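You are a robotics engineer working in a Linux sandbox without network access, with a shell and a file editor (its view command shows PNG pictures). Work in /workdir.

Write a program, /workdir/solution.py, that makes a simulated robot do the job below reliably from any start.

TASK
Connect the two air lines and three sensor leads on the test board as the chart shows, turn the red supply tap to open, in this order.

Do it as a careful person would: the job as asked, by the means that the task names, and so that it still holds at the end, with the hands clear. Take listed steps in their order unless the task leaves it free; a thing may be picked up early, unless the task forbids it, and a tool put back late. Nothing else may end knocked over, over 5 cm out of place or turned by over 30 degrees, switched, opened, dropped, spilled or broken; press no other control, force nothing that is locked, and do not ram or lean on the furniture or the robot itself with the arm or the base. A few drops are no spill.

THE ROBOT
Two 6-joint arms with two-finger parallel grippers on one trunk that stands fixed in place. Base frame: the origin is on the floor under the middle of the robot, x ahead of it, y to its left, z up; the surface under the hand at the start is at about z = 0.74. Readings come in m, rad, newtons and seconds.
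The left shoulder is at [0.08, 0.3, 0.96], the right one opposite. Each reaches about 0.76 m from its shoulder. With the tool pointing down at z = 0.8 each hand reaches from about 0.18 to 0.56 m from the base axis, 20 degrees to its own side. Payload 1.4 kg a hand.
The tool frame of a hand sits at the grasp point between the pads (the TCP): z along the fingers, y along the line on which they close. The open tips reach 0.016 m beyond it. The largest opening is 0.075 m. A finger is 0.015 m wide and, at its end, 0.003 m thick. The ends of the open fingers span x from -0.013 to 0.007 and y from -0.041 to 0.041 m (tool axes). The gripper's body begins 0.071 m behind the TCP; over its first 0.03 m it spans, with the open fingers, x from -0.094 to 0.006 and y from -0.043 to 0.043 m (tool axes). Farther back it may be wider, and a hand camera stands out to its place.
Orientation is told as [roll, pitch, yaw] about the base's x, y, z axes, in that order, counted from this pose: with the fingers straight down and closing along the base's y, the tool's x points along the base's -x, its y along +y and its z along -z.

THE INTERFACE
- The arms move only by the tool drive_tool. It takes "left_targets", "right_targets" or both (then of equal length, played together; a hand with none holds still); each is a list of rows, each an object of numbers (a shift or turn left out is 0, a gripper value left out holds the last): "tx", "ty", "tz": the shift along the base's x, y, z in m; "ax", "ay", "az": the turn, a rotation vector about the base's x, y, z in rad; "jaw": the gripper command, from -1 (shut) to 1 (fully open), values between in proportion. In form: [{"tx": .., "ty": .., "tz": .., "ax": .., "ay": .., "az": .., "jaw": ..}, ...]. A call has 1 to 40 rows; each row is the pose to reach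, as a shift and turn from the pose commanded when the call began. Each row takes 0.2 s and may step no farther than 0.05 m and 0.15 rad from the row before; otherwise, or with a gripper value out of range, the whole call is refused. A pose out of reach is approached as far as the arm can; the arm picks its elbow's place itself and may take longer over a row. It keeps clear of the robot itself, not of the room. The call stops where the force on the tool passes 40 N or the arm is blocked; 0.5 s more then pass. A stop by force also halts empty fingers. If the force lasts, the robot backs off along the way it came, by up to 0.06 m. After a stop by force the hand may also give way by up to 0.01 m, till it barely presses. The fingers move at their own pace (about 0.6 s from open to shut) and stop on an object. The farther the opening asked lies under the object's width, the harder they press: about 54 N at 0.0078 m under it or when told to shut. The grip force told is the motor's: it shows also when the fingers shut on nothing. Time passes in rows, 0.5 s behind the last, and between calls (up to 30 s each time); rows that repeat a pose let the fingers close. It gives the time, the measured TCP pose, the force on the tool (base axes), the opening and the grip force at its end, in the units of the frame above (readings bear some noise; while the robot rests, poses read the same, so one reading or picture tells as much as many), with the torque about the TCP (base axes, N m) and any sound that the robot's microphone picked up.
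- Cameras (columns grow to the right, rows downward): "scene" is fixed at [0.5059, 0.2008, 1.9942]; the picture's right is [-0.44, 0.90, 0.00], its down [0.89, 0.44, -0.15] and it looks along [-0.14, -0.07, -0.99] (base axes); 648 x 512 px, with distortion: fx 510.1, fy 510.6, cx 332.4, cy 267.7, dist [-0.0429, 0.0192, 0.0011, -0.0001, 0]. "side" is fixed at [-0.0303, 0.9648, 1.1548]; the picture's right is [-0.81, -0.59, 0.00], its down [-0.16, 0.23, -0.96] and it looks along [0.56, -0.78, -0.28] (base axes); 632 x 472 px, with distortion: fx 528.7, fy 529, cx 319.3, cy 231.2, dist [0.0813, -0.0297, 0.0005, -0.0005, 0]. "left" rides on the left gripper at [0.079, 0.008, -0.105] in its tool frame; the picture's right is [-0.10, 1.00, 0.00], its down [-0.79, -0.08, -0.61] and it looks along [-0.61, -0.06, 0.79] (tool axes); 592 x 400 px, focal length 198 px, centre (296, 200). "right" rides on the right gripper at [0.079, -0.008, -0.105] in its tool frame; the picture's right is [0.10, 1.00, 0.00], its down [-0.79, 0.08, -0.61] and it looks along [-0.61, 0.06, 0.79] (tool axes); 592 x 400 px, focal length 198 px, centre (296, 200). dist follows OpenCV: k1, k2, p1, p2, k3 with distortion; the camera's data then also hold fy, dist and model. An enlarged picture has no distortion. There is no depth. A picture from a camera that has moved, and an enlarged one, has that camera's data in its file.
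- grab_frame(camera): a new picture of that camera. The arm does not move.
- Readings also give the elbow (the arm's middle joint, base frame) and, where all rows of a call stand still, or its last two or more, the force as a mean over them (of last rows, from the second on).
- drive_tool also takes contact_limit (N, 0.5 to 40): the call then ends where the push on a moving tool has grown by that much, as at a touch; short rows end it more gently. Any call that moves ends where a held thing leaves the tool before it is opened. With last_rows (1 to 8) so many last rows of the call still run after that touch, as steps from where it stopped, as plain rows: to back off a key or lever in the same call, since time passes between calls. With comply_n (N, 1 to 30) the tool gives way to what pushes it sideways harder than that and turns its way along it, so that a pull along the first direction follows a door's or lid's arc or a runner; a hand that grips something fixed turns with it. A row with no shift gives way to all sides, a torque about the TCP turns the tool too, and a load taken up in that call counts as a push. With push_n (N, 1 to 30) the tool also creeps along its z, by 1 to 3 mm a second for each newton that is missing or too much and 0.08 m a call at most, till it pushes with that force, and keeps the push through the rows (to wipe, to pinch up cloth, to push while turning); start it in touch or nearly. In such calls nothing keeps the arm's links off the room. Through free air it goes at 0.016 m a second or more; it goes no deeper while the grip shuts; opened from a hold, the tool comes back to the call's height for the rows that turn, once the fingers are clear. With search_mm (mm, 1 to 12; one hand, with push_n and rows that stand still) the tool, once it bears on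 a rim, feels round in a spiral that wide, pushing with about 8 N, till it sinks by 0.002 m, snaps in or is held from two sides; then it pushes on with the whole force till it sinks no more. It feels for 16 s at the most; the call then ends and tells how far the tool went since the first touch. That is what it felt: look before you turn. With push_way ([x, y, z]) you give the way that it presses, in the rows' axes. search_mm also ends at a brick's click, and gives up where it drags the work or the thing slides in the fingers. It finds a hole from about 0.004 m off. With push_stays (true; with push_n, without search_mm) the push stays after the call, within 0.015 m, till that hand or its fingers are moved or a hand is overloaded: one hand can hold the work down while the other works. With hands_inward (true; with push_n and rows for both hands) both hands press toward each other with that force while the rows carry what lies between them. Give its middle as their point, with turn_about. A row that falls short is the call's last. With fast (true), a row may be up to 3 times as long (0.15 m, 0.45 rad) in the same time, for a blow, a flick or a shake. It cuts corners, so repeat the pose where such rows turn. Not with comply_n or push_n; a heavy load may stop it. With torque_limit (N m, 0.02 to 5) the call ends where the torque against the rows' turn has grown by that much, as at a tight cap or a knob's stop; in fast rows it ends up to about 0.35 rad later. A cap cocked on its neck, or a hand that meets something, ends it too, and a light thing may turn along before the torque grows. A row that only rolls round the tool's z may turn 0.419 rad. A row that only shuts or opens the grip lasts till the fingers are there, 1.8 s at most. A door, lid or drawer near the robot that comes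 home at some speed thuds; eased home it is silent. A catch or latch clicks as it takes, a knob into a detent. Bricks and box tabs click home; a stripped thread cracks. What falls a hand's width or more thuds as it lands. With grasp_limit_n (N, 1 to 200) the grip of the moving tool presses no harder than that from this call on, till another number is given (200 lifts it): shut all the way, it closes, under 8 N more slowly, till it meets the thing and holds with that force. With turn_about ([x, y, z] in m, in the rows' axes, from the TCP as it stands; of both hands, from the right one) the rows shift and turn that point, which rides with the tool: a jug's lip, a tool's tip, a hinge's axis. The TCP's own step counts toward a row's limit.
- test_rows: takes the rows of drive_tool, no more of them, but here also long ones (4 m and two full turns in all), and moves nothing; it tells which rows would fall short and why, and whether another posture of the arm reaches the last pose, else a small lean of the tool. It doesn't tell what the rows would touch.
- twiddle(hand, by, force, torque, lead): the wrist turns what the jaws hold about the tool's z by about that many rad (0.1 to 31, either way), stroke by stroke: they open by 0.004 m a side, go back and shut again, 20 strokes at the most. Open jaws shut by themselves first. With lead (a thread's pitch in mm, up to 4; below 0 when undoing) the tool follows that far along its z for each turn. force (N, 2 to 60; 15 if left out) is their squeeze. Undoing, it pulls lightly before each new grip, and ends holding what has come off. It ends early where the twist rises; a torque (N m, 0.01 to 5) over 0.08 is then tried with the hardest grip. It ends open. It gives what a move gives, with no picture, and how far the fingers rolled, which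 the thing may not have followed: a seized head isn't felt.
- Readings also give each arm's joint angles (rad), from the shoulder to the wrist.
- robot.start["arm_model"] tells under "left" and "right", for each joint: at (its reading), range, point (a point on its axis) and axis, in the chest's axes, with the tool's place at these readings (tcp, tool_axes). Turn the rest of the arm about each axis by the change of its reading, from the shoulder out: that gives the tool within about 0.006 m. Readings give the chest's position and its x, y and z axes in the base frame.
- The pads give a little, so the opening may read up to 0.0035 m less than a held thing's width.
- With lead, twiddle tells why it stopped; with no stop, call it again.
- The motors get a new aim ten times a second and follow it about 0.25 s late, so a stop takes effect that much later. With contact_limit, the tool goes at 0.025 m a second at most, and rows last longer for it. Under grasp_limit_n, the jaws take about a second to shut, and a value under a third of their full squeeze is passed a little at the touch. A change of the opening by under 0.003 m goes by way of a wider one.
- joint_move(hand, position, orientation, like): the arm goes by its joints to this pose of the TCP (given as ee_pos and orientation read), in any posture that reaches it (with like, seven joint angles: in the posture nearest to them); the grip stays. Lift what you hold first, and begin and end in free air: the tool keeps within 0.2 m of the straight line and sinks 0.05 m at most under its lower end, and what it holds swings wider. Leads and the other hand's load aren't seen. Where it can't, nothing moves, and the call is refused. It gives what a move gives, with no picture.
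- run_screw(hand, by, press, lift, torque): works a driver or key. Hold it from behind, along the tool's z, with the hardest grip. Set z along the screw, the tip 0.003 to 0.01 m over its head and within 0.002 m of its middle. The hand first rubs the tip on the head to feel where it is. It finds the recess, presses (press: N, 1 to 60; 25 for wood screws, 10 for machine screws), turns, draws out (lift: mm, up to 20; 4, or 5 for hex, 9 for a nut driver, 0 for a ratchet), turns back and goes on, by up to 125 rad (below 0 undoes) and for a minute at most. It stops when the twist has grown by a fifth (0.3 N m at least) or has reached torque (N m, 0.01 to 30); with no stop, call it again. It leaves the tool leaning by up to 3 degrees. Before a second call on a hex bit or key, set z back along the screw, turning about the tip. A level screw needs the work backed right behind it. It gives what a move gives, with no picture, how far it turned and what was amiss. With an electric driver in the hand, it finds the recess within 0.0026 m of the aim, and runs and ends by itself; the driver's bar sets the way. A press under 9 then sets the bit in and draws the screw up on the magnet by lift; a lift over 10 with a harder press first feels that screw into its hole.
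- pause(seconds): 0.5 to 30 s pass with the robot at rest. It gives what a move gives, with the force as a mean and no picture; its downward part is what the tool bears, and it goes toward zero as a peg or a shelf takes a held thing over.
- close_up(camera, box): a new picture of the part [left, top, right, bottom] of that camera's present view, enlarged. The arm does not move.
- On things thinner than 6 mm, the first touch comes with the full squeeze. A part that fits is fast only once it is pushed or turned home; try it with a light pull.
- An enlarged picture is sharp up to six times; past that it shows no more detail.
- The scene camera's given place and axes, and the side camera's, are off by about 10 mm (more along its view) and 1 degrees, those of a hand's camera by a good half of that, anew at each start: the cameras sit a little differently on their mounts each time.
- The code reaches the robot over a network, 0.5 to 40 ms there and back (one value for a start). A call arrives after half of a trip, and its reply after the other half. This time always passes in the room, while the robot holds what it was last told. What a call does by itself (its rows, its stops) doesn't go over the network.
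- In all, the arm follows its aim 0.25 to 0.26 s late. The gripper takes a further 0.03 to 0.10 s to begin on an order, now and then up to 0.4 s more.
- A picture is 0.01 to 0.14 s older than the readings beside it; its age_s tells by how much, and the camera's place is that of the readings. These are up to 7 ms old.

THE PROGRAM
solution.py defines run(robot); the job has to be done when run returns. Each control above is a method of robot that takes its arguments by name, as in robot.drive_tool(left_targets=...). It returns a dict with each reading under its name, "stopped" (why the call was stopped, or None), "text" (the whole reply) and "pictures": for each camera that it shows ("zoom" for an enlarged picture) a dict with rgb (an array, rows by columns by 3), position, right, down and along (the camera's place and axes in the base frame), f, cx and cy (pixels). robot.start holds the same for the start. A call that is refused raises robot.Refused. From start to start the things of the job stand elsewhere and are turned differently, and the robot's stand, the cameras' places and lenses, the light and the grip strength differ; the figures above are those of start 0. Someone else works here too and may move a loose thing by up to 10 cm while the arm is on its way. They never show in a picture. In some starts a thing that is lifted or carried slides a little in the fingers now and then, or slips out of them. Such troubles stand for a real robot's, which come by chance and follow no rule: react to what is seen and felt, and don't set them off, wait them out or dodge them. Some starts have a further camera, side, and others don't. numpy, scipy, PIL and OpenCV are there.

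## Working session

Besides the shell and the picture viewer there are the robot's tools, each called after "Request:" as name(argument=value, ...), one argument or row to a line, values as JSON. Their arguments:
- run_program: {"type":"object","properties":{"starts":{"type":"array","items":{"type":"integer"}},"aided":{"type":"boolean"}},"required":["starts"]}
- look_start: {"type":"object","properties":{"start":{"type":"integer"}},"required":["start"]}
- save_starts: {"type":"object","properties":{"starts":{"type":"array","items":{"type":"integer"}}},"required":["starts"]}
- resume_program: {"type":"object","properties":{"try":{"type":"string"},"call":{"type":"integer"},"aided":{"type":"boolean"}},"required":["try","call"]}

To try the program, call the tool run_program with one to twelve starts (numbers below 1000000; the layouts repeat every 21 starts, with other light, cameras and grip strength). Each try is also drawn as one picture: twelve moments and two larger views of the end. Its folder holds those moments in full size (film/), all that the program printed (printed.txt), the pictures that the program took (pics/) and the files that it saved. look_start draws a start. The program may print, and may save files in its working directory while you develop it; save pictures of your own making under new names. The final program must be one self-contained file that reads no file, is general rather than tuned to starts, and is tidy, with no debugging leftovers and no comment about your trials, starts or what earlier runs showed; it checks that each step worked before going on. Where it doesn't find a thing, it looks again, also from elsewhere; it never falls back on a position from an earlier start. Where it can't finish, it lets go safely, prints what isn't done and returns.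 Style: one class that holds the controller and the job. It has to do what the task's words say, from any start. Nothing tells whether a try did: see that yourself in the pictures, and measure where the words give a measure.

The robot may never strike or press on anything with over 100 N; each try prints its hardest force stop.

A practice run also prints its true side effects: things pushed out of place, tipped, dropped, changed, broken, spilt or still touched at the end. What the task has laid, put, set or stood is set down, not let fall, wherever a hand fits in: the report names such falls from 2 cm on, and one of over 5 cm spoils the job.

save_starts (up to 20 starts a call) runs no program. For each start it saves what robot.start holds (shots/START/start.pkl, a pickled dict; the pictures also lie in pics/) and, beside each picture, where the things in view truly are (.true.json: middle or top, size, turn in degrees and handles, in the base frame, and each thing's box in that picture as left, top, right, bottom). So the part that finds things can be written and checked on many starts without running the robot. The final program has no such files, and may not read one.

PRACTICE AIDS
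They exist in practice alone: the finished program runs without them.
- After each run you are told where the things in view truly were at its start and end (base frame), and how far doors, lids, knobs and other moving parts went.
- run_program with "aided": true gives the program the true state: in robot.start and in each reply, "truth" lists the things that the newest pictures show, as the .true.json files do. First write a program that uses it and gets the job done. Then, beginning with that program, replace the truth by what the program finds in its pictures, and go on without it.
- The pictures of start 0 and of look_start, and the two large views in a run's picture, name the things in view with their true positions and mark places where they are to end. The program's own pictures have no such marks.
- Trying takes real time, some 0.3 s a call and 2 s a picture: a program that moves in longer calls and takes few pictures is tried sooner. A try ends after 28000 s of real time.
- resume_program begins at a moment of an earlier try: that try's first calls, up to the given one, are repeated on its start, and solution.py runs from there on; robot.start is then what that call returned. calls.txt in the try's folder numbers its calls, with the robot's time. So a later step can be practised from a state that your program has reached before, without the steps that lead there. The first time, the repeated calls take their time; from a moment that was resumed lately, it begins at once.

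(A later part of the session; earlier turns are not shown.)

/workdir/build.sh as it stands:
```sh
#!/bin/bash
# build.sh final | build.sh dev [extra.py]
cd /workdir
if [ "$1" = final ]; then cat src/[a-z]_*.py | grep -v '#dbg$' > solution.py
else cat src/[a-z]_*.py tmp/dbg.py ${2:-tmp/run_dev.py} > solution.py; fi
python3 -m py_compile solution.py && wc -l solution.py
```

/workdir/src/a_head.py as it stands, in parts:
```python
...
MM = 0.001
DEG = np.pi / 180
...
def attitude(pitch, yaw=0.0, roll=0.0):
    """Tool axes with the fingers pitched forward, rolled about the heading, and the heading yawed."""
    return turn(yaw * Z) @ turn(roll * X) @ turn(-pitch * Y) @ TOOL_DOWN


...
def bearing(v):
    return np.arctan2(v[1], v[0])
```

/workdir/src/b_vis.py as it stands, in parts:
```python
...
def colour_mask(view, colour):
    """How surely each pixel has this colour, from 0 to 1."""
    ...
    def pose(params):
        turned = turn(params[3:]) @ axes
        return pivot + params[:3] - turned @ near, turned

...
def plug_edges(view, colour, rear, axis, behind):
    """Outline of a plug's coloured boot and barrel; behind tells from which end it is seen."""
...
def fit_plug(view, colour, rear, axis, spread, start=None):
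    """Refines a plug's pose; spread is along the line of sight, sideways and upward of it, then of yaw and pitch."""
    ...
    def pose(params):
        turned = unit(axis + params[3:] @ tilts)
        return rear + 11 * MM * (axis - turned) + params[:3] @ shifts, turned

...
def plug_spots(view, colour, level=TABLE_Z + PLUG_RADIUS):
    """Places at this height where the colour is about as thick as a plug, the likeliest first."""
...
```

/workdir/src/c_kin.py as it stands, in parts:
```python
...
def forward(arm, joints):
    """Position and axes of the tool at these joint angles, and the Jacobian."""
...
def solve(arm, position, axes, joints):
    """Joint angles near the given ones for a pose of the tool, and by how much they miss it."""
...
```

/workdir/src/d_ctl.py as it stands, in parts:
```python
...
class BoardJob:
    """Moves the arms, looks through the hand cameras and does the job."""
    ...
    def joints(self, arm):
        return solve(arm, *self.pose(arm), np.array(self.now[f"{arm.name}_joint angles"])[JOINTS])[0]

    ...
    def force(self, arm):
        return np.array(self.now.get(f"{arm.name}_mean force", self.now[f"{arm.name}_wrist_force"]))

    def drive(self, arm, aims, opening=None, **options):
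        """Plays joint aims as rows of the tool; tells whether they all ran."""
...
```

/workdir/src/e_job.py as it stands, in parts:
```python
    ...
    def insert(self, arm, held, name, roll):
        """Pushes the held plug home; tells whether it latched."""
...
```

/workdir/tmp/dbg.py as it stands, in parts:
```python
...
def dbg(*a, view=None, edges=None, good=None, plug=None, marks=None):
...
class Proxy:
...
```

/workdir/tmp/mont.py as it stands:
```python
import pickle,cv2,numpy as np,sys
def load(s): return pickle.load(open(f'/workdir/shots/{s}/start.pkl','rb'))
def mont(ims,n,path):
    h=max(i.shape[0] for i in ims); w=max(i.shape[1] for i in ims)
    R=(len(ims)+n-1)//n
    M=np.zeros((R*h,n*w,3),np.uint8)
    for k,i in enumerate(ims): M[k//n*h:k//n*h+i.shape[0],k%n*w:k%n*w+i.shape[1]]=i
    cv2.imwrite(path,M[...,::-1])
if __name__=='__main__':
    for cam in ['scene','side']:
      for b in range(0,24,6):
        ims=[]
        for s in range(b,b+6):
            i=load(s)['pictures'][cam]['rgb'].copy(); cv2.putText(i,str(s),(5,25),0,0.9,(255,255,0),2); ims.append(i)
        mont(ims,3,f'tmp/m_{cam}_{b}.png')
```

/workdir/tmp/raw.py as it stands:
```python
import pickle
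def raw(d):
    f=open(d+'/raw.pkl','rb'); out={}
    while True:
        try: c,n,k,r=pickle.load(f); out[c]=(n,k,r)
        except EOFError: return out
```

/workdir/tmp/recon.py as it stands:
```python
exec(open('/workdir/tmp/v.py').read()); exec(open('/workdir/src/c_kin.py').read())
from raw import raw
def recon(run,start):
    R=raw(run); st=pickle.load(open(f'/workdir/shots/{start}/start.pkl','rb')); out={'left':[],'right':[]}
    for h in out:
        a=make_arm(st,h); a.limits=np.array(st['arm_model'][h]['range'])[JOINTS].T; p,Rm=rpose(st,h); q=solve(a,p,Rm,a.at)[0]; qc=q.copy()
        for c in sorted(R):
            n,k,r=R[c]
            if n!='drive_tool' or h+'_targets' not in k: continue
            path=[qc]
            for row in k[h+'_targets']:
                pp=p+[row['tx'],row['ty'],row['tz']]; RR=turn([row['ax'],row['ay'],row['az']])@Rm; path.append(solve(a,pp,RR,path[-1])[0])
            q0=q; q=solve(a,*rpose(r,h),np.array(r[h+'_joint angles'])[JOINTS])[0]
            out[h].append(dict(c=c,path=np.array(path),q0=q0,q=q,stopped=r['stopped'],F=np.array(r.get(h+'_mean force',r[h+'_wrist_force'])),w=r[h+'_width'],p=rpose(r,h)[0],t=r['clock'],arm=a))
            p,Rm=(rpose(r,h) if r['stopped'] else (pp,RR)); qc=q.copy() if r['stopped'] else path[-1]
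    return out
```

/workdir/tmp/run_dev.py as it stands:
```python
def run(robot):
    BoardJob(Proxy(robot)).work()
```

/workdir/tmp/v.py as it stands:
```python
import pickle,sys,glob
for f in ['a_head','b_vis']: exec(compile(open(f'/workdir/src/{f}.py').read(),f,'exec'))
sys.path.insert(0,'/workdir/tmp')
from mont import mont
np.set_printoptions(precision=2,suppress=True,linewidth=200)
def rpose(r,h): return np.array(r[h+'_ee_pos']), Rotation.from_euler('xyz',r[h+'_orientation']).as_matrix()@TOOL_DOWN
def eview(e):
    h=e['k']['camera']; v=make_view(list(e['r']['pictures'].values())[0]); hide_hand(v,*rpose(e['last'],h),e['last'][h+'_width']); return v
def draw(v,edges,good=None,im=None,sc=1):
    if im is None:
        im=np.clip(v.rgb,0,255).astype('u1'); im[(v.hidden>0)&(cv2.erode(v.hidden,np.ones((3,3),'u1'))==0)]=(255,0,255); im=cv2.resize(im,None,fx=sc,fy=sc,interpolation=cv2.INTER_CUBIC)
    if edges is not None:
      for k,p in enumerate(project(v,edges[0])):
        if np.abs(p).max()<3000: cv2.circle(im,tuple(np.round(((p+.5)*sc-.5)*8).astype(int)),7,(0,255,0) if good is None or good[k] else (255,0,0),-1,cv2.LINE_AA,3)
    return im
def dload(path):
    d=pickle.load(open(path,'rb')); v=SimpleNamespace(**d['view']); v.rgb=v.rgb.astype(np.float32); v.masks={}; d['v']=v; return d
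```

View /workdir/tmp/m.png

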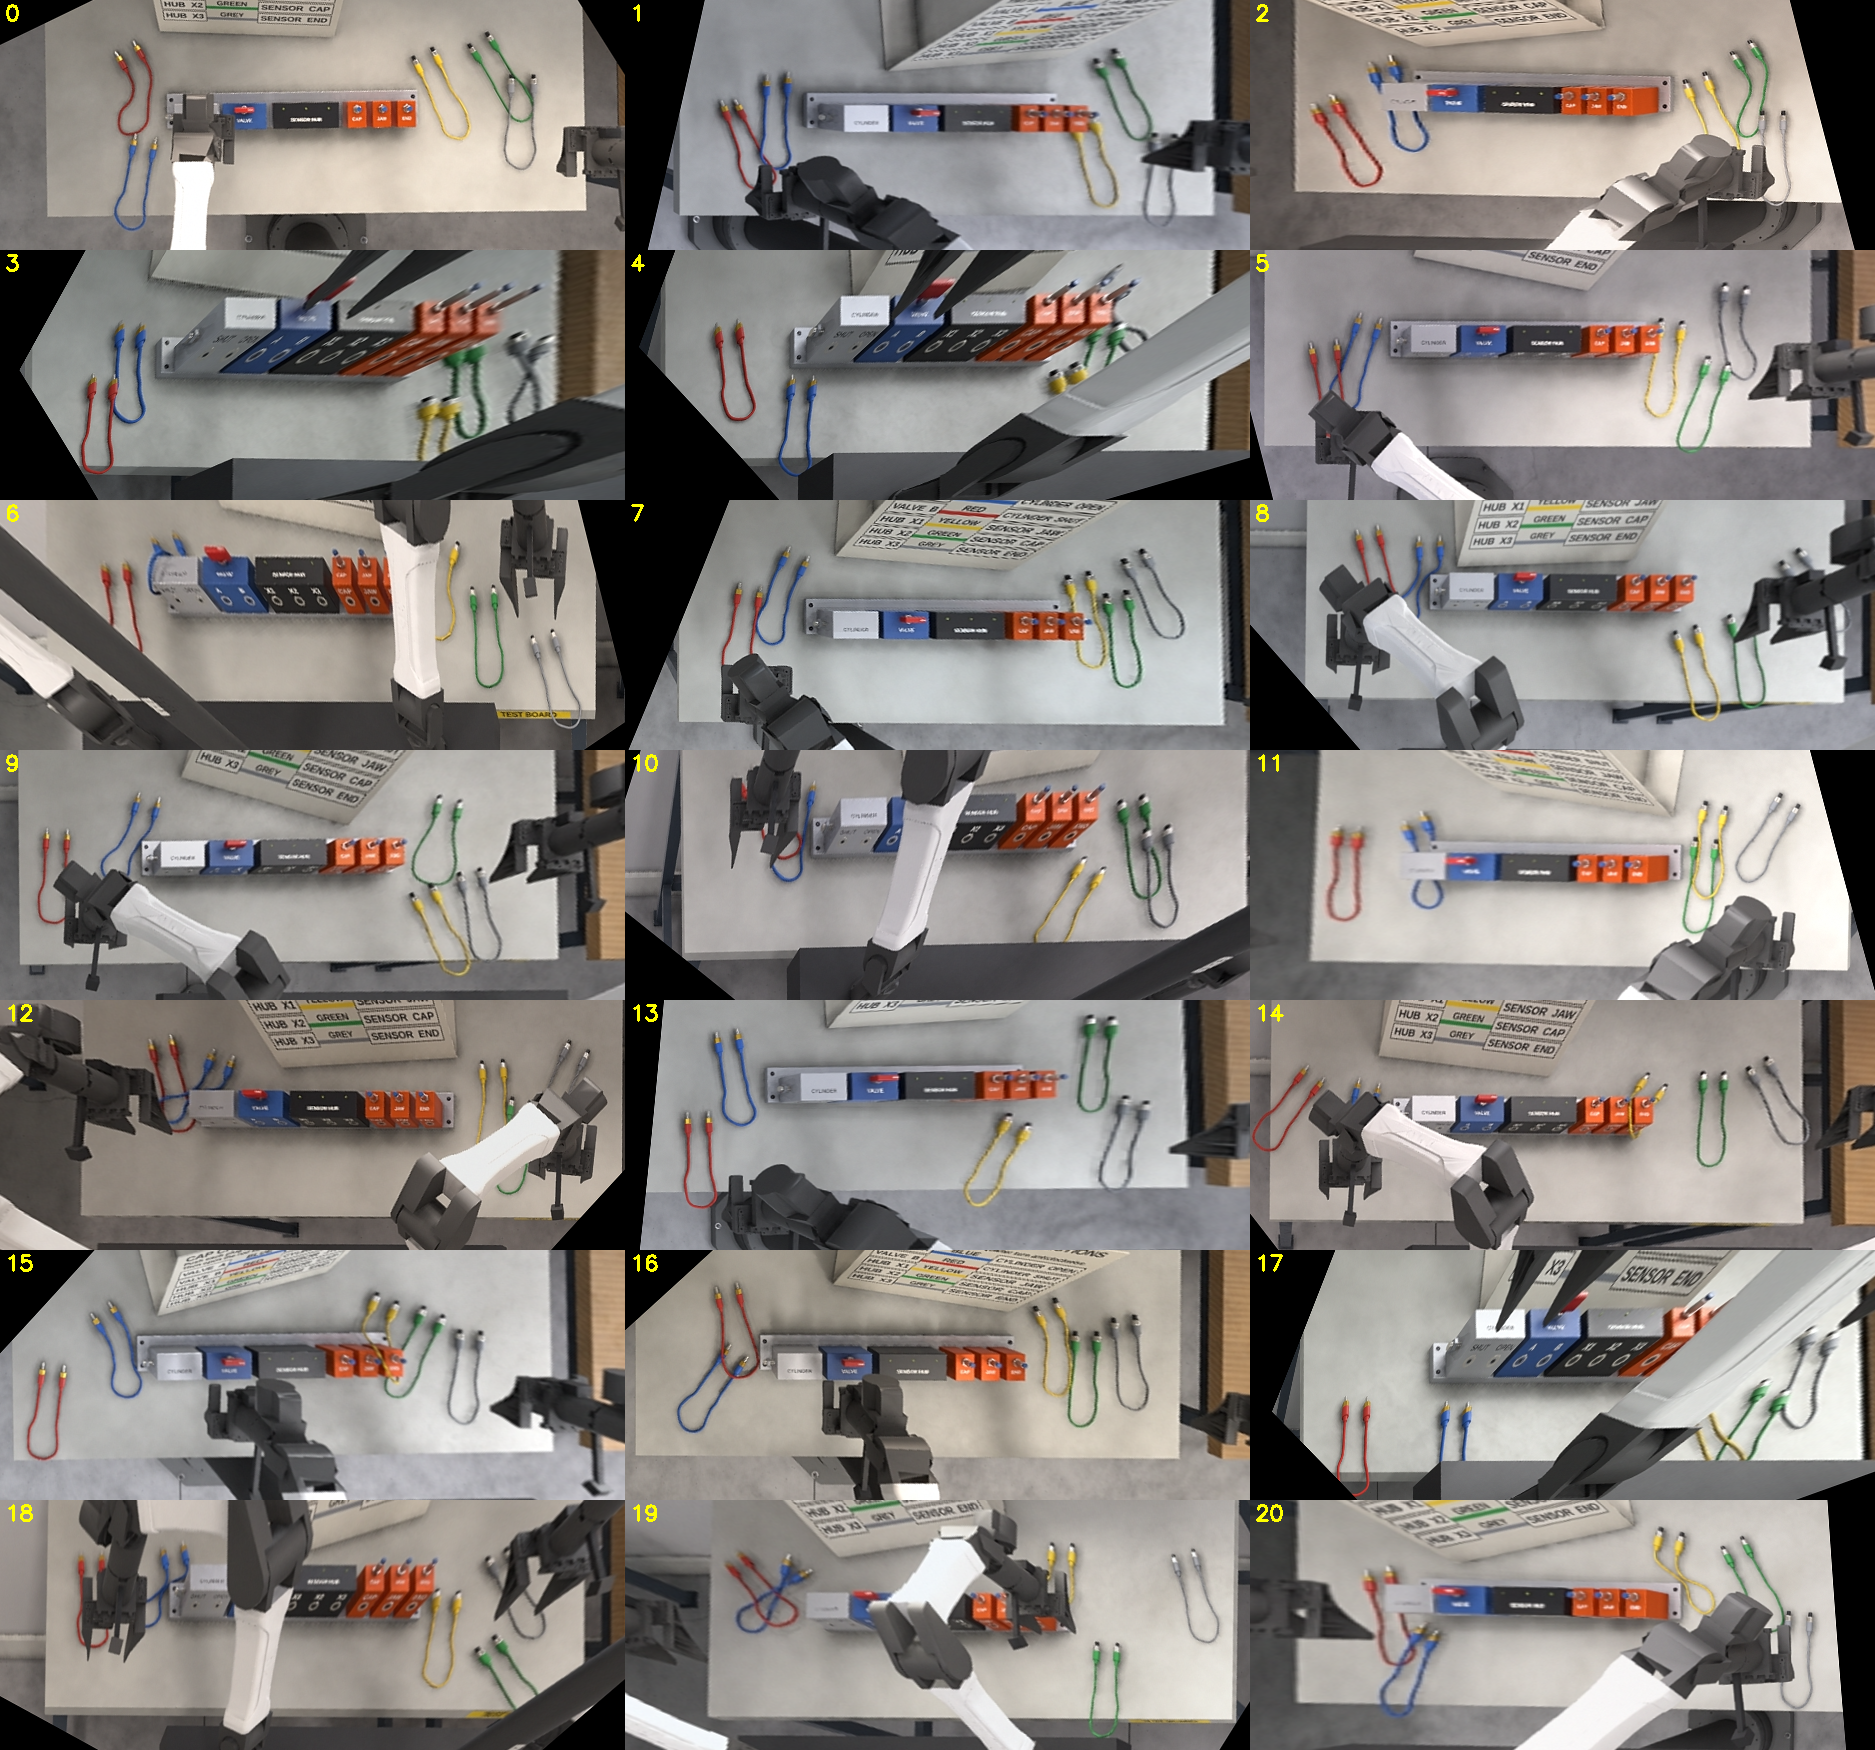

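```bash
cd /workdir && cat > tmp/t1.py <<'E'
exec(open('/workdir/tmp/v.py').read())
ims=[]
for f,prev,c in [('009_start0/d006','009_start0/d005','blue'),('009_start0/d011','009_start0/d010','red'),('009_start1/d039','009_start1/d038','blue'),('009_start4/d122','009_start4/d121','green')]:
    d=dload(f'runs/{f}.pkl'); v=d['v']; p=pickle.load(open(f'runs/{prev}.pkl','rb'))['plug']
    print(f,p.rear*1e3,v.eye*1e3)
    sp=plug_spots(v,c,p.rear[2]); print(len(sp))
    for g in sp:
        q=fit_plug(v,c,*g,(15*MM,15*MM,15*MM,15*DEG,3*DEG)); print(q.rear*1e3,bearing(q.axis)/DEG,q.score,q.share)
    q=fit_plug(v,c,p.rear,p.axis,(15*MM,15*MM,15*MM,15*DEG,3*DEG)); print('track',q.rear*1e3,bearing(q.axis)/DEG,q.score,q.share)
    ims+=[draw(v,plug_edges(v,c,q.rear,q.axis,True),q.good),np.repeat((colour_mask(v,c)*255).astype('u1')[...,None],3,2)]
cv2.imwrite('tmp/m.png',np.vstack([np.hstack(ims[i:i+2]) for i in range(0,8,2)])[...,::-1])
E
python3 tmp/t1.py
```

```text
009_start0/d006 [380.71 437.8  742.65] [267.82 473.98 808.83]
2
[388.51 488.89 742.13] -12.346621204650104 0.68824106 0.6538461538461539
[362.87 443.22 742.23] -12.505657593858013 0.31408979710528484 0.3181818181818182
track [381.29 439.15 742.7 ] -10.86435402275603 0.7335369560773922 0.9090909090909091
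009_start0/d011 [615.43 456.39 731.39] [516.44 410.04 816.53]
1
[624.49 459.52 744.04] 31.846511208169623 0.8856968554583463 0.7045454545454546
track [613.37 454.96 730.24] 28.999877419565948 0.28887769956162657 0.20454545454545456
009_start1/d039 [396.38 214.2  749.19] [275.49 238.19 850.27]
4
[442.45 256.93 748.84] -5.166316218928241 0.43301547465522156 0.3
[381.04 268.58 750.57] 19.92348998016499 0.595621613089365 0.3181818181818182
[443.4  196.71 748.3 ] 96.23063732793058 0.2940163742875241 0.22727272727272727
[431.58 201.05 749.91] -71.90938376457032 0.29465512801463817 0.13636363636363635
track [397.07 215.18 750.04] -3.278988289413801 0.014927036705152184 0.0
009_start4/d122 [ 376.61 -107.43  743.39] [330.43  -1.83 859.  ]
1
[ 391.7  -120.95  739.63] 94.66019845549758 0.30306255717968356 0.09090909090909091
track [ 376.27 -107.44  743.24] -71.99518308513748 0.056757875768077136 0.022727272727272728
```

View /workdir/tmp/m.png

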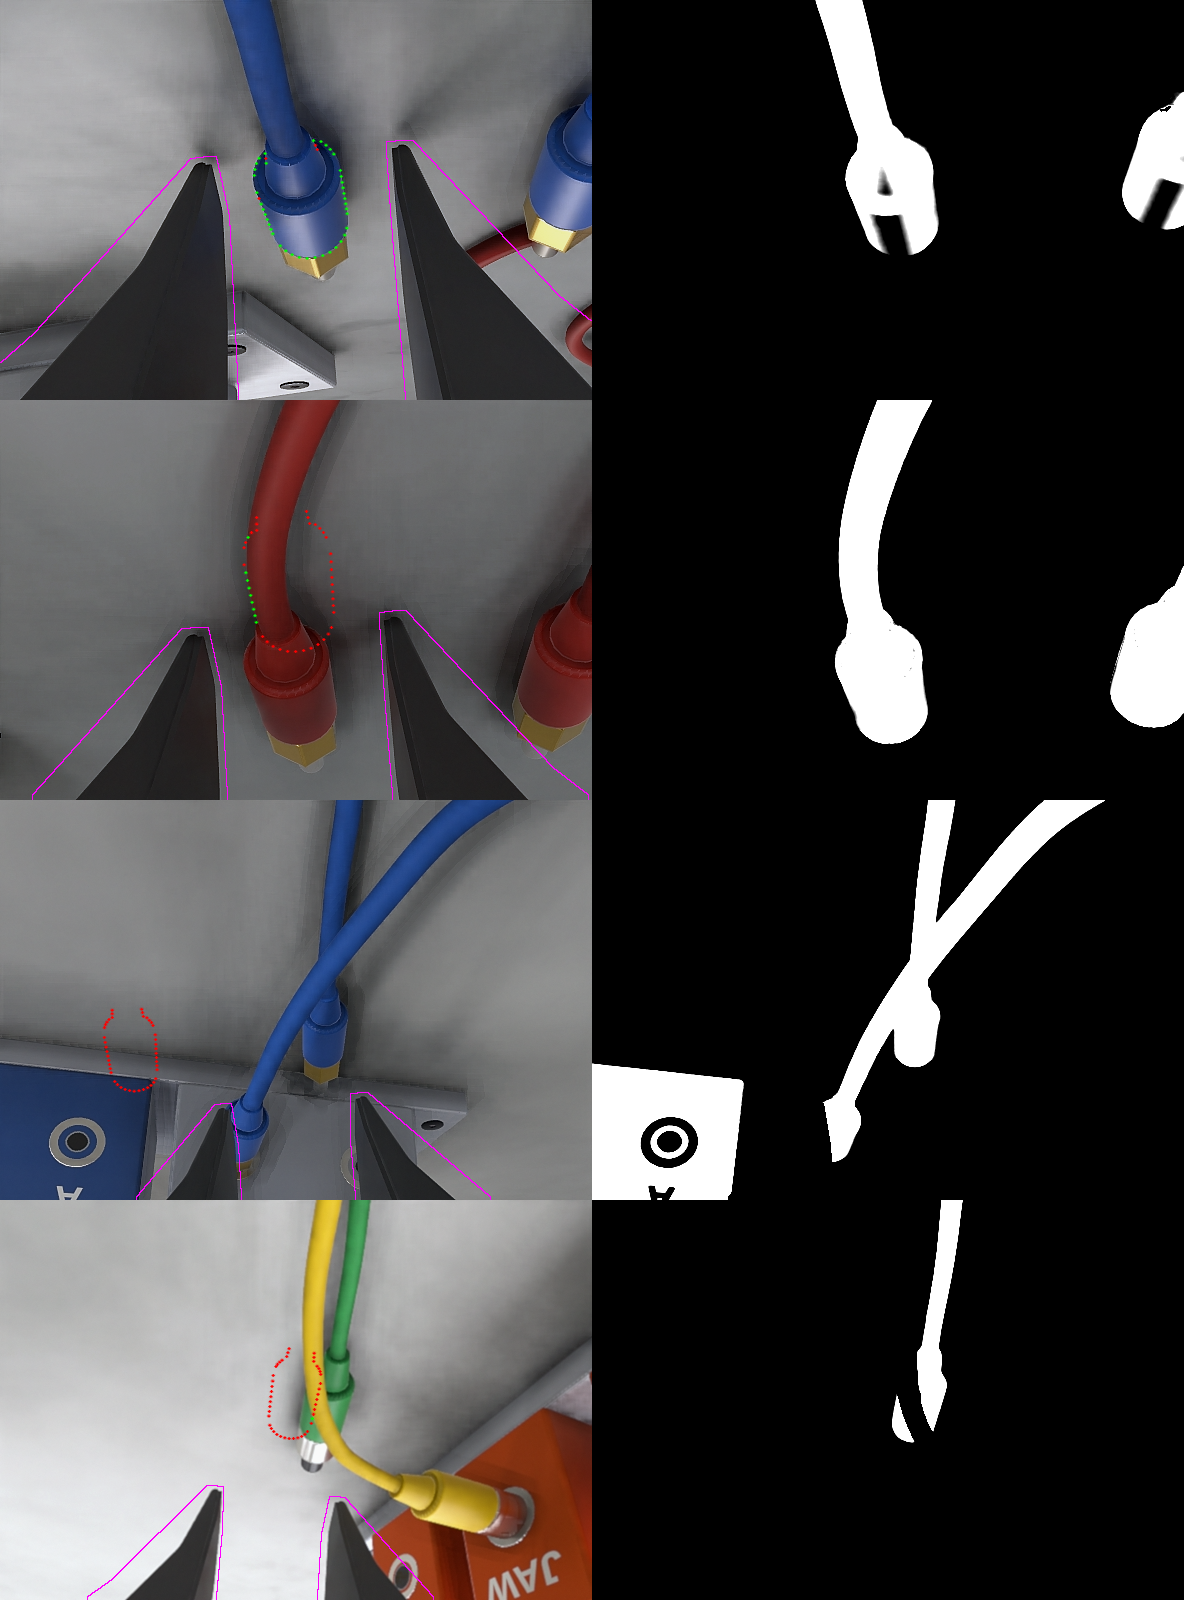

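```bash
cd /workdir && cat > tmp/t2.py <<'E'
exec(open('/workdir/tmp/recon.py').read())
import matplotlib; 
E
python3 -c "import matplotlib" 2>&1; cat > tmp/t2.py <<'E'
exec(open('/workdir/tmp/recon.py').read())
for s in (0,1,4):
    run=f'runs/009_start{s}'; R=raw(run); o=recon(run,s)
    for h in o:
        T=[];Q=[];C=[]
        for e in o[h]:
            r=R[e['c']][2]; J=forward(e['arm'],e['q'])[2]
            tau=-J.T@np.r_[e['F'],r[h+'_torque']]; T.append(tau); Q.append(e['path'][-1]-e['q'] if not e['stopped'] else np.zeros(6)); C.append((e['c'],bool(e['stopped'])))
        T=np.array(T);Q=np.array(Q); ok=~np.array([c[1] for c in C])
        print(s,h,len(T))
        for j in range(6):
            m=ok&(np.abs(Q[:,j])<0.2)
            for _ in range(4):
                A=np.c_[T[m,j],np.ones(m.sum())]; x=np.linalg.lstsq(A,Q[m,j],rcond=None)[0]; res=Q[:,j]-x[0]*T[:,j]-x[1]; sd=1.48*np.median(np.abs(res[ok])); m=ok&(np.abs(res)<3*sd)
            print('  J',j+1,'K',round(1/x[0],1),'off',round(x[1]*1e3,1),'sd',round(sd*1e3,2),'in',m.sum(), 'stopped r:',np.round(T[~ok,j]*x[0]*1e3)[:10])
E
python3 tmp/t2.py; python3 - <<'E'
import sys; sys.path.insert(0,'/workdir/tmp')
from raw import raw
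R=raw('/workdir/runs/009_start1'); print(R[30][2]['text'][:1500] if 'text' in R[30][2] else R[30]); print(R[30][2].keys())
E
```

```text
Traceback (most recent call last):
  File "<string>", line 1, in <module>
    import matplotlib
ModuleNotFoundError: No module named 'matplotlib'
0 left 18
  J 1 K 64.9 off -1.1 sd 2.32 in 17 stopped r: [4.]
  J 2 K -100.4 off -0.3 sd 36.6 in 17 stopped r: [10.]
  J 3 K 112.9 off 5.3 sd 16.49 in 17 stopped r: [-12.]
  J 4 K 129.4 off -4.1 sd 19.57 in 17 stopped r: [-12.]
  J 5 K 61.1 off -3.7 sd 17.89 in 17 stopped r: [-1.]
  J 6 K 15.1 off -1.9 sd 9.05 in 17 stopped r: [9.]
0 right 132
  J 1 K 72.9 off 7.3 sd 10.6 in 128 stopped r: [  8. -12. -10.  -7.]
  J 2 K 636.8 off 2.6 sd 28.22 in 128 stopped r: [-0. -1. -0. -0.]
  J 3 K 107.0 off 3.8 sd 8.6 in 115 stopped r: [-1. -3. -2. -1.]
  J 4 K 201.6 off -5.3 sd 22.13 in 117 stopped r: [ 0. -1. -1.  0.]
  J 5 K 10.3 off -6.2 sd 18.28 in 128 stopped r: [-21.  30.  11.  16.]
  J 6 K 60.1 off -4.0 sd 17.97 in 128 stopped r: [ 1. -1.  0. -0.]
1 left 82
  J 1 K 69.0 off 0.3 sd 4.36 in 75 stopped r: [ 1. -1. -6. -1. -2.  1.  1.]
  J 2 K 150.6 off 3.9 sd 19.04 in 75 stopped r: [ 1.  1.  1.  1. -3. -1. -3.]
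  J 3 K 81.5 off 2.9 sd 6.93 in 75 stopped r: [ 2. -0. -6.  0. -6. -2. -4.]
  J 4 K 69.6 off 8.4 sd 32.0 in 71 stopped r: [ 1. -1. -5. -1. -3. -1. -1.]
  J 5 K 86.0 off -0.3 sd 16.09 in 75 stopped r: [-1. -0.  2.  0.  1. -1. -1.]
  J 6 K 9.4 off -0.7 sd 6.97 in 75 stopped r: [ 2.  4.  4. -3. -6.  5. -0.]
1 right 99
  J 1 K 74.0 off -0.3 sd 7.18 in 98 stopped r: [-2.]
  J 2 K 280.4 off 9.3 sd 18.52 in 98 stopped r: [0.]
  J 3 K 87.7 off 2.0 sd 7.69 in 96 stopped r: [-2.]
  J 4 K 120.0 off 5.2 sd 24.93 in 91 stopped r: [-1.]
  J 5 K 10.3 off -2.7 sd 14.46 in 98 stopped r: [1.]
  J 6 K 34.0 off -5.4 sd 12.43 in 98 stopped r: [2.]
4 left 72
  J 1 K 60.6 off -2.1 sd 6.55 in 69 stopped r: [-3. -8.  1.]
  J 2 K 134.1 off 6.1 sd 16.34 in 69 stopped r: [0. 0. 1.]
  J 3 K 80.8 off 3.1 sd 4.94 in 66 stopped r: [-0. -1.  2.]
  J 4 K 75.9 off 0.0 sd 23.02 in 66 stopped r: [ 0. -1.  0.]
  J 5 K 29.6 off -1.2 sd 15.27 in 69 stopped r: [ 1.  7. -1.]
  J 6 K 7.8 off 0.3 sd 5.39 in 69 stopped r: [ 0. -2.  7.]
4 right 129
  J 1 K 73.8 off 2.7 sd 6.67 in 123 stopped r: [ 2.  2. -1. -5. -8.]
  J 2 K 394.5 off 0.6 sd 21.56 in 124 stopped r: [ 0. -3.  0. -2. -2.]
  J 3 K 104.1 off 8.5 sd 8.06 in 109 stopped r: [ -3. -15.  -5. -11. -14.]
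  J 4 K 160.8 off -2.6 sd 30.19 in 114 stopped r: [-2. -7. -2. -5. -5.]
  J 5 K 10.9 off -2.6 sd 17.43 in 123 stopped r: [-15.   1.  -3.  13.  15.]
  J 6 K 62.4 off -5.3 sd 16.58 in 124 stopped r: [1. 3. 1. 1. 2.]
clock: 35.1
left_ee_pos: [0.3961, 0.2516, 0.7882]
left_orientation: [0.056, -0.428, -0.089]
left_wrist_force: [2.4, -1.7, -0.7]
left_torque: [0.03, 0.05, 0.09]
left_width: 0.0136
left_gripper_force: 53.0
left_joint angles: [0.178, 0.34, 0.0, 2.286, 0.093, 1.663, 0.082]
left_elbow: [0.1673, 0.2832, 1.2072]
right_ee_pos: [0.3979, -0.3004, 0.8825]
right_orientation: [-0.014, -0.007, 0.018]
right_wrist_force: [-0.4, -0.4, -0.2]
right_torque: [0.04, -0.03, -0.01]
right_width: 0.0747
right_gripper_force: 0.1
right_joint angles: [0.007, 0.466, 0.0, 1.637, 1.031, 1.585, -0.01]
right_elbow: [0.1981, -0.2963, 1.1957]
left joints allow a turn about the tool's z of: [2.269, -2.094]
chest position: [-0.0001, 0.0002, 0.9601]
chest axes: [[1.0, 0.0, 0.0], [0.0, 1.0, 0.0], [0.0, 0.0, 1.0]]
dict_keys(['stopped', 'text', 'clock', 'left_ee_pos', 'left_orientation', 'left_wrist_force', 'left_torque', 'left_width', 'left_gripper_force', 'left_joint angles', 'left_elbow', 'right_ee_pos', 'right_orientation', 'right_wrist_force', 'right_torque', 'right_width', 'right_gripper_force', 'right_joint angles', 'right_elbow', "left joints allow a turn about the tool's z of", 'chest position', 'chest axes', 'truth'])
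```

```bash
cd /workdir && cat tmp/t_fr.py; python3 tmp/t_fr.py right 200 300 | cut -c1-170
```

```text
exec(open('/workdir/tmp/recon.py').read())
o=recon('runs/009_start1',1)
for e in o[sys.argv[1]]:
    if int(sys.argv[2])<=e['c']<=int(sys.argv[3]):
        f=lambda v:' '.join(f'{x*1000:5.0f}' for x in v)
        print(f"{e['c']:3d} n{len(e['path'])-1:2d} dq",f(e['q']-e['q0']),'| res',f(e['path'][-1]-e['q']),'STOP' if e['stopped'] else '')
200 n 2 dq    -5     1     1    -3     1    -0 | res     5    -1    -1     3    -1     0 
201 n 4 dq    -0     0    -1    -4     2     1 | res     5    -1     1     7    -3    -0 
202 n 6 dq     6   -86     9    78    10    12 | res    14   -28    19    24    12    10 
204 n12 dq  -761   169  -784  1171  -205  -690 | res    -5    10    11    11    16   -26 
208 n15 dq   339  -126   815 -1245   164   642 | res     3    20    16    -9     5     0 
210 n 5 dq   -33    89   -29   -73   -31   -48 | res   -13    23   -15    -6   -20   -25 
211 n 2 dq   -11     4    -2     9    -5    -5 | res   -11    21   -15    30   -18   -22 
213 n 5 dq    -1    50    20   -66     4     3 | res   -13    28    10   -13     8    -3 
215 n 4 dq    -0    11   -22    10    -3     4 | res   -13    23   -12   -16   -17    -4 
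217 n 4 dq    -2    -1     1    -3    -1    -1 | res   -11    24   -13   -13   -15    -4 
218 n40 dq   958   263  -731   680   226   544 | res     6    26     1   -17     1     7 
219 n 2 dq     0    -1     1    -5    -0     2 | res     6    29     2   -16     1     5 
221 n 7 dq   -59    60  -128    51   -28   -57 | res    -3    28   -25    23   -23   -10 
224 n 5 dq    -5    15     1   -37    20     9 | res    -3    25     7   -10     4    10 
226 n 2 dq     5    -4     2    13    -2     5 | res    12   -21   -24    17   -22    10 
228 n 2 dq     5     2   -16     0    -3     1 | res    12   -23   -15   -17   -26     2 
230 n 2 dq    -6    -3    21   -16    -4    -4 | res    -1   -22     4    -9   -23    -9 
232 n 2 dq     1     2    -4     5     9     1 | res    -6    -8   -25    25    -2    -4 
234 n 2 dq    -6     1   -11     9    -4     2 | res    -2   -24   -15    16   -24     9 
236 n 6 dq    -9    24   -29     3    -8   -14 | res    -7    29   -28    19   -24   -12 
238 n 3 dq    -3     1    -1    -7     4     0 | res   -19    19   -29   -31    29   -12 
240 n 3 dq    -8     5    -5   -15     5     1 | res   -50     6   -44  -141   128   -12 
242 n 3 dq   -10     6    -7   -15     4     1 | res   -85    -7   -61  -258   228   -11 
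244 n 5 dq     9    -7    13     2    -9    -5 | res    -3     9   -20     2    -2     4 
245 n 3 dq     5    -1    -1     4    -5     1 | res    25   -17    13    27   -38     9 
247 n 2 dq    -1     4    -7     4     3    -0 | res     7    -2    -1    -0   -15    -1 
248 n 4 dq    -1     0    -1     2     1     0 | res     8    -3    -0    -3   -16    -1 
249 n 6 dq    20   -51     7    52     1    17 | res    12   -33    10    25     5     9 
251 n19 dq -1193  -368   146   622  -346 -1114 | res    -1    23    -4    14    16   -18 
253 n 8 dq    61   311  -539   -60   -83    60 | res     9    21   -18    16   -11     1 
256 n13 dq    87    57   460  -741  -246  -381 | res     7    23    26   -10    -7   -23 
258 n 5 dq    -9    74   -25   -12     2    -6 | res    -6    19    -2   -16    16   -23 
260 n 5 dq    -6    30    15   -56    -0    -9 | res    -5    22    21    -6    17   -16 
262 n 4 dq    -1     0     2    -5     0     0 | res    -5    22    19    -2    17   -17 
263 n40 dq   808  -573   754  -142   589  1166 | res     7    18    15   -11    10    10 
264 n 3 dq    -0     8     2   -13     0     1 | res     7    19    18   -12     9     9 
266 n 6 dq   -22    68   -30   -44    -7     0 | res    -3    19   -18    -4   -18     6 
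269 n 5 dq     5     4    16   -69    22    -0 | res     7    21    13    -6    11     7 
271 n 6 dq   -11    32   -26    -4    -4   -18 | res    -4    21   -24    -5   -16   -14 
273 n 3 dq    -2     1    -4    -2     6   -10 | res   -12    13   -30   -41    16   -10 
275 n 3 dq    -7     8   -10   -12     1   -14 | res   -27    -8   -56  -174    89    -6 
277 n 3 dq    -6     8   -13   -10     4     1 | res   -49   -22   -87  -320   151   -20 
279 n 5 dq     4    -2     6     9    -8    -4 | res    -2    -1    -9     4     5    -3 
280 n 3 dq     5    -2     1     2    -0     0 | res    10   -19    25    47   -20     5 
282 n 2 dq    -3     0     1    -3     1    -1 | res     4    -3    -3    16    -4    -6 
283 n 4 dq     1     0    -1     2     2     1 | res     3    -3    -2    14    -6    -8 
284 n 6 dq     9   -83    17    70     7     9 | res    13   -27     9    36    10    11 
286 n15 dq  -915    71  -649  1107  -280  -802 | res     9    14     9     9    15   -12 
290 n18 dq   305  -108   772 -1119   315  1039 | res    -3    17    20   -11    -0    -4 
292 n 5 dq   -31    81    -5   -87   -16   -54 | res   -13    16    -7   -16   -28   -22 
294 n 5 dq   -10    49     6   -70   -12   -10 | res   -13    17    27   -19   -25   -20 
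296 n 4 dq    -1     6     3    -4     2    12 | res   -11    15    19   -11     5     3 
298 n 2 dq    -0     0    -0     6     2    -5 | res   -13     3    17    27     3   -21 
300 n 4 dq    -1    -0    -0     3     0    -6 | res   -11     3    18    24     3   -16 
```

```bash
cd /workdir && cat > tmp/x_id.py <<'E'
def run(robot):
    j = BoardJob(Proxy(robot)); arm = j.arms['right']
    f=lambda v:' '.join(f'{x*1000:6.1f}' for x in v)
    def step(d, n=1, tag=''):
        q0=j.joints(arm); j.drive(arm,[arm.aim+d]*n); q=j.joints(arm)
        dbg(tag, 'd',f(d),'| dq',f(q-q0),'| res',f(arm.aim-q),'| F',j.force(arm), np.array(j.now['right_torque']))
    p,R=j.pose(arm)
    q=solve(arm,np.array([0.36,-0.15,0.85]),attitude(28*DEG),arm.aim)[0]
    j.drive(arm,[q,q]); step(np.zeros(6)); step(np.zeros(6),5)
    for sg,n in ((1,10),(-1,14),(1,14)):
        for _ in range(n): step(np.full(6,sg*0.005))
    step(np.zeros(6),8,'rest')
    for _ in range(6): step(np.full(6,0.0015))
    for k in (1,2,3):
        d=np.zeros(6); d[k]=1
        for a in (0.01,0.02,-0.06,-0.003,-0.01,0.06,0.003): step(d*a,1,f'J{k+1}')
    for a in (-0.1,-0.003,0.1,0.003): step(np.full(6,a),1,'big')
    for a in (-0.1,0.1): 
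        q0=j.joints(arm); j.drive(arm,[arm.aim+a*s for s in (0.3,0.6,0.8,0.92,0.98,1,1)]); dbg('eased',f(arm.aim-j.joints(arm)))
        step(np.full(6,a*0.03))
E
./build.sh dev tmp/x_id.py
```

```text
1072 solution.py
```

Request:
run_program(
  starts=[1,4],
)

```text
start 1: the program ran to its end; ended at 62 s after 77 calls; force stops 0; side effects: none; picture: runs/010_start1/film.png
truly, at the start (base frame, m): blue air line middle [0.431, 0.422, 0.745]; blue air plug middle [0.549, 0.446, 0.747], turned -92.0 degrees; blue air plug middle [0.556, 0.395, 0.747], turned -92.0 degrees; red air line middle [0.38, 0.481, 0.746]; red air plug middle [0.49, 0.544, 0.747], turned -69.0 degrees; red air plug middle [0.493, 0.509, 0.747], turned -63.0 degrees; yellow sensor lead middle [0.342, -0.362, 0.743]; yellow sensor plug middle [0.446, -0.299, 0.747], turned -71.0 degrees; yellow sensor plug middle [0.462, -0.346, 0.747], turned -71.0 degrees; green sensor lead middle [0.501, -0.439, 0.743]; green sensor plug middle [0.594, -0.361, 0.747], turned -62.0 degrees; green sensor plug middle [0.618, -0.405, 0.747], turned -62.0 degrees; grey sensor lead middle [0.294, -0.512, 0.743]; grey sensor plug middle [0.414, -0.491, 0.747], turned -92.0 degrees; grey sensor plug middle [0.412, -0.541, 0.747], turned -92.0 degrees; red supply tap middle [0.494, 0.165, 0.834], turned to 0.0 degrees (shut 0.0, open 90.0)
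truly, at the end (base frame, m): blue air line middle [0.431, 0.422, 0.745]; blue air plug middle [0.549, 0.446, 0.747], turned -92.0 degrees; blue air plug middle [0.556, 0.395, 0.747], turned -92.0 degrees; red air line middle [0.38, 0.481, 0.746]; red air plug middle [0.49, 0.544, 0.747], turned -69.0 degrees; red air plug middle [0.493, 0.509, 0.747], turned -63.0 degrees; yellow sensor lead middle [0.342, -0.362, 0.743]; yellow sensor plug middle [0.446, -0.299, 0.747], turned -71.0 degrees; yellow sensor plug middle [0.462, -0.346, 0.747], turned -71.0 degrees; green sensor lead middle [0.501, -0.439, 0.743]; green sensor plug middle [0.594, -0.361, 0.747], turned -62.0 degrees; green sensor plug middle [0.618, -0.405, 0.747], turned -62.0 degrees; grey sensor lead middle [0.294, -0.512, 0.743]; grey sensor plug middle [0.414, -0.491, 0.747], turned -92.0 degrees; grey sensor plug middle [0.412, -0.541, 0.747], turned -92.0 degrees; red supply tap middle [0.494, 0.165, 0.834], turned to 0.0 degrees (shut 0.0, open 90.0)
truly, parts that move: red supply tap turns from 0 (shut) to 90 (open) degrees: 0 at the start, 0 to 0 on the way, 0 at the end

start 4: the program ran to its end; ended at 64 s after 77 calls; force stops 0; side effects: none; picture: runs/010_start4/film.png
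truly, at the start (base frame, m): blue air line middle [0.276, 0.385, 0.744]; blue air plug middle [0.399, 0.404, 0.747], turned -93.0 degrees; blue air plug middle [0.396, 0.355, 0.747], turned -93.0 degrees; red air line middle [0.407, 0.531, 0.744]; red air plug middle [0.522, 0.577, 0.747], turned -80.0 degrees; red air plug middle [0.531, 0.527, 0.747], turned -80.0 degrees; yellow sensor lead middle [0.304, -0.284, 0.743]; yellow sensor plug middle [0.408, -0.221, 0.747], turned -70.0 degrees; yellow sensor plug middle [0.425, -0.268, 0.747], turned -70.0 degrees; green sensor lead middle [0.403, -0.313, 0.744]; green sensor plug middle [0.525, -0.307, 0.747], turned -99.0 degrees; green sensor plug middle [0.516, -0.357, 0.747], turned -100.0 degrees; grey sensor lead middle [0.544, -0.376, 0.743]; grey sensor plug middle [0.65, -0.339, 0.747], turned -130.0 degrees; grey sensor plug middle [0.618, -0.377, 0.747], turned -130.0 degrees; red supply tap middle [0.494, 0.215, 0.834], turned to 0.0 degrees (shut 0.0, open 90.0)
truly, at the end (base frame, m): blue air line middle [0.276, 0.385, 0.744]; blue air plug middle [0.399, 0.404, 0.747], turned -93.0 degrees; blue air plug middle [0.396, 0.355, 0.747], turned -93.0 degrees; red air line middle [0.407, 0.531, 0.744]; red air plug middle [0.522, 0.577, 0.747], turned -80.0 degrees; red air plug middle [0.531, 0.527, 0.747], turned -80.0 degrees; yellow sensor lead middle [0.304, -0.284, 0.743]; yellow sensor plug middle [0.408, -0.221, 0.747], turned -70.0 degrees; yellow sensor plug middle [0.425, -0.268, 0.747], turned -70.0 degrees; green sensor lead middle [0.403, -0.313, 0.744]; green sensor plug middle [0.525, -0.307, 0.747], turned -99.0 degrees; green sensor plug middle [0.516, -0.357, 0.747], turned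 -100.0 degrees; grey sensor lead middle [0.544, -0.376, 0.743]; grey sensor plug middle [0.65, -0.339, 0.747], turned -130.0 degrees; grey sensor plug middle [0.618, -0.377, 0.747], turned -130.0 degrees; red supply tap middle [0.494, 0.215, 0.834], turned to 0.0 degrees (shut 0.0, open 90.0)
truly, parts that move: red supply tap turns from 0 (shut) to 90 (open) degrees: 0 at the start, 0 to 0 on the way, 0 at the end
```

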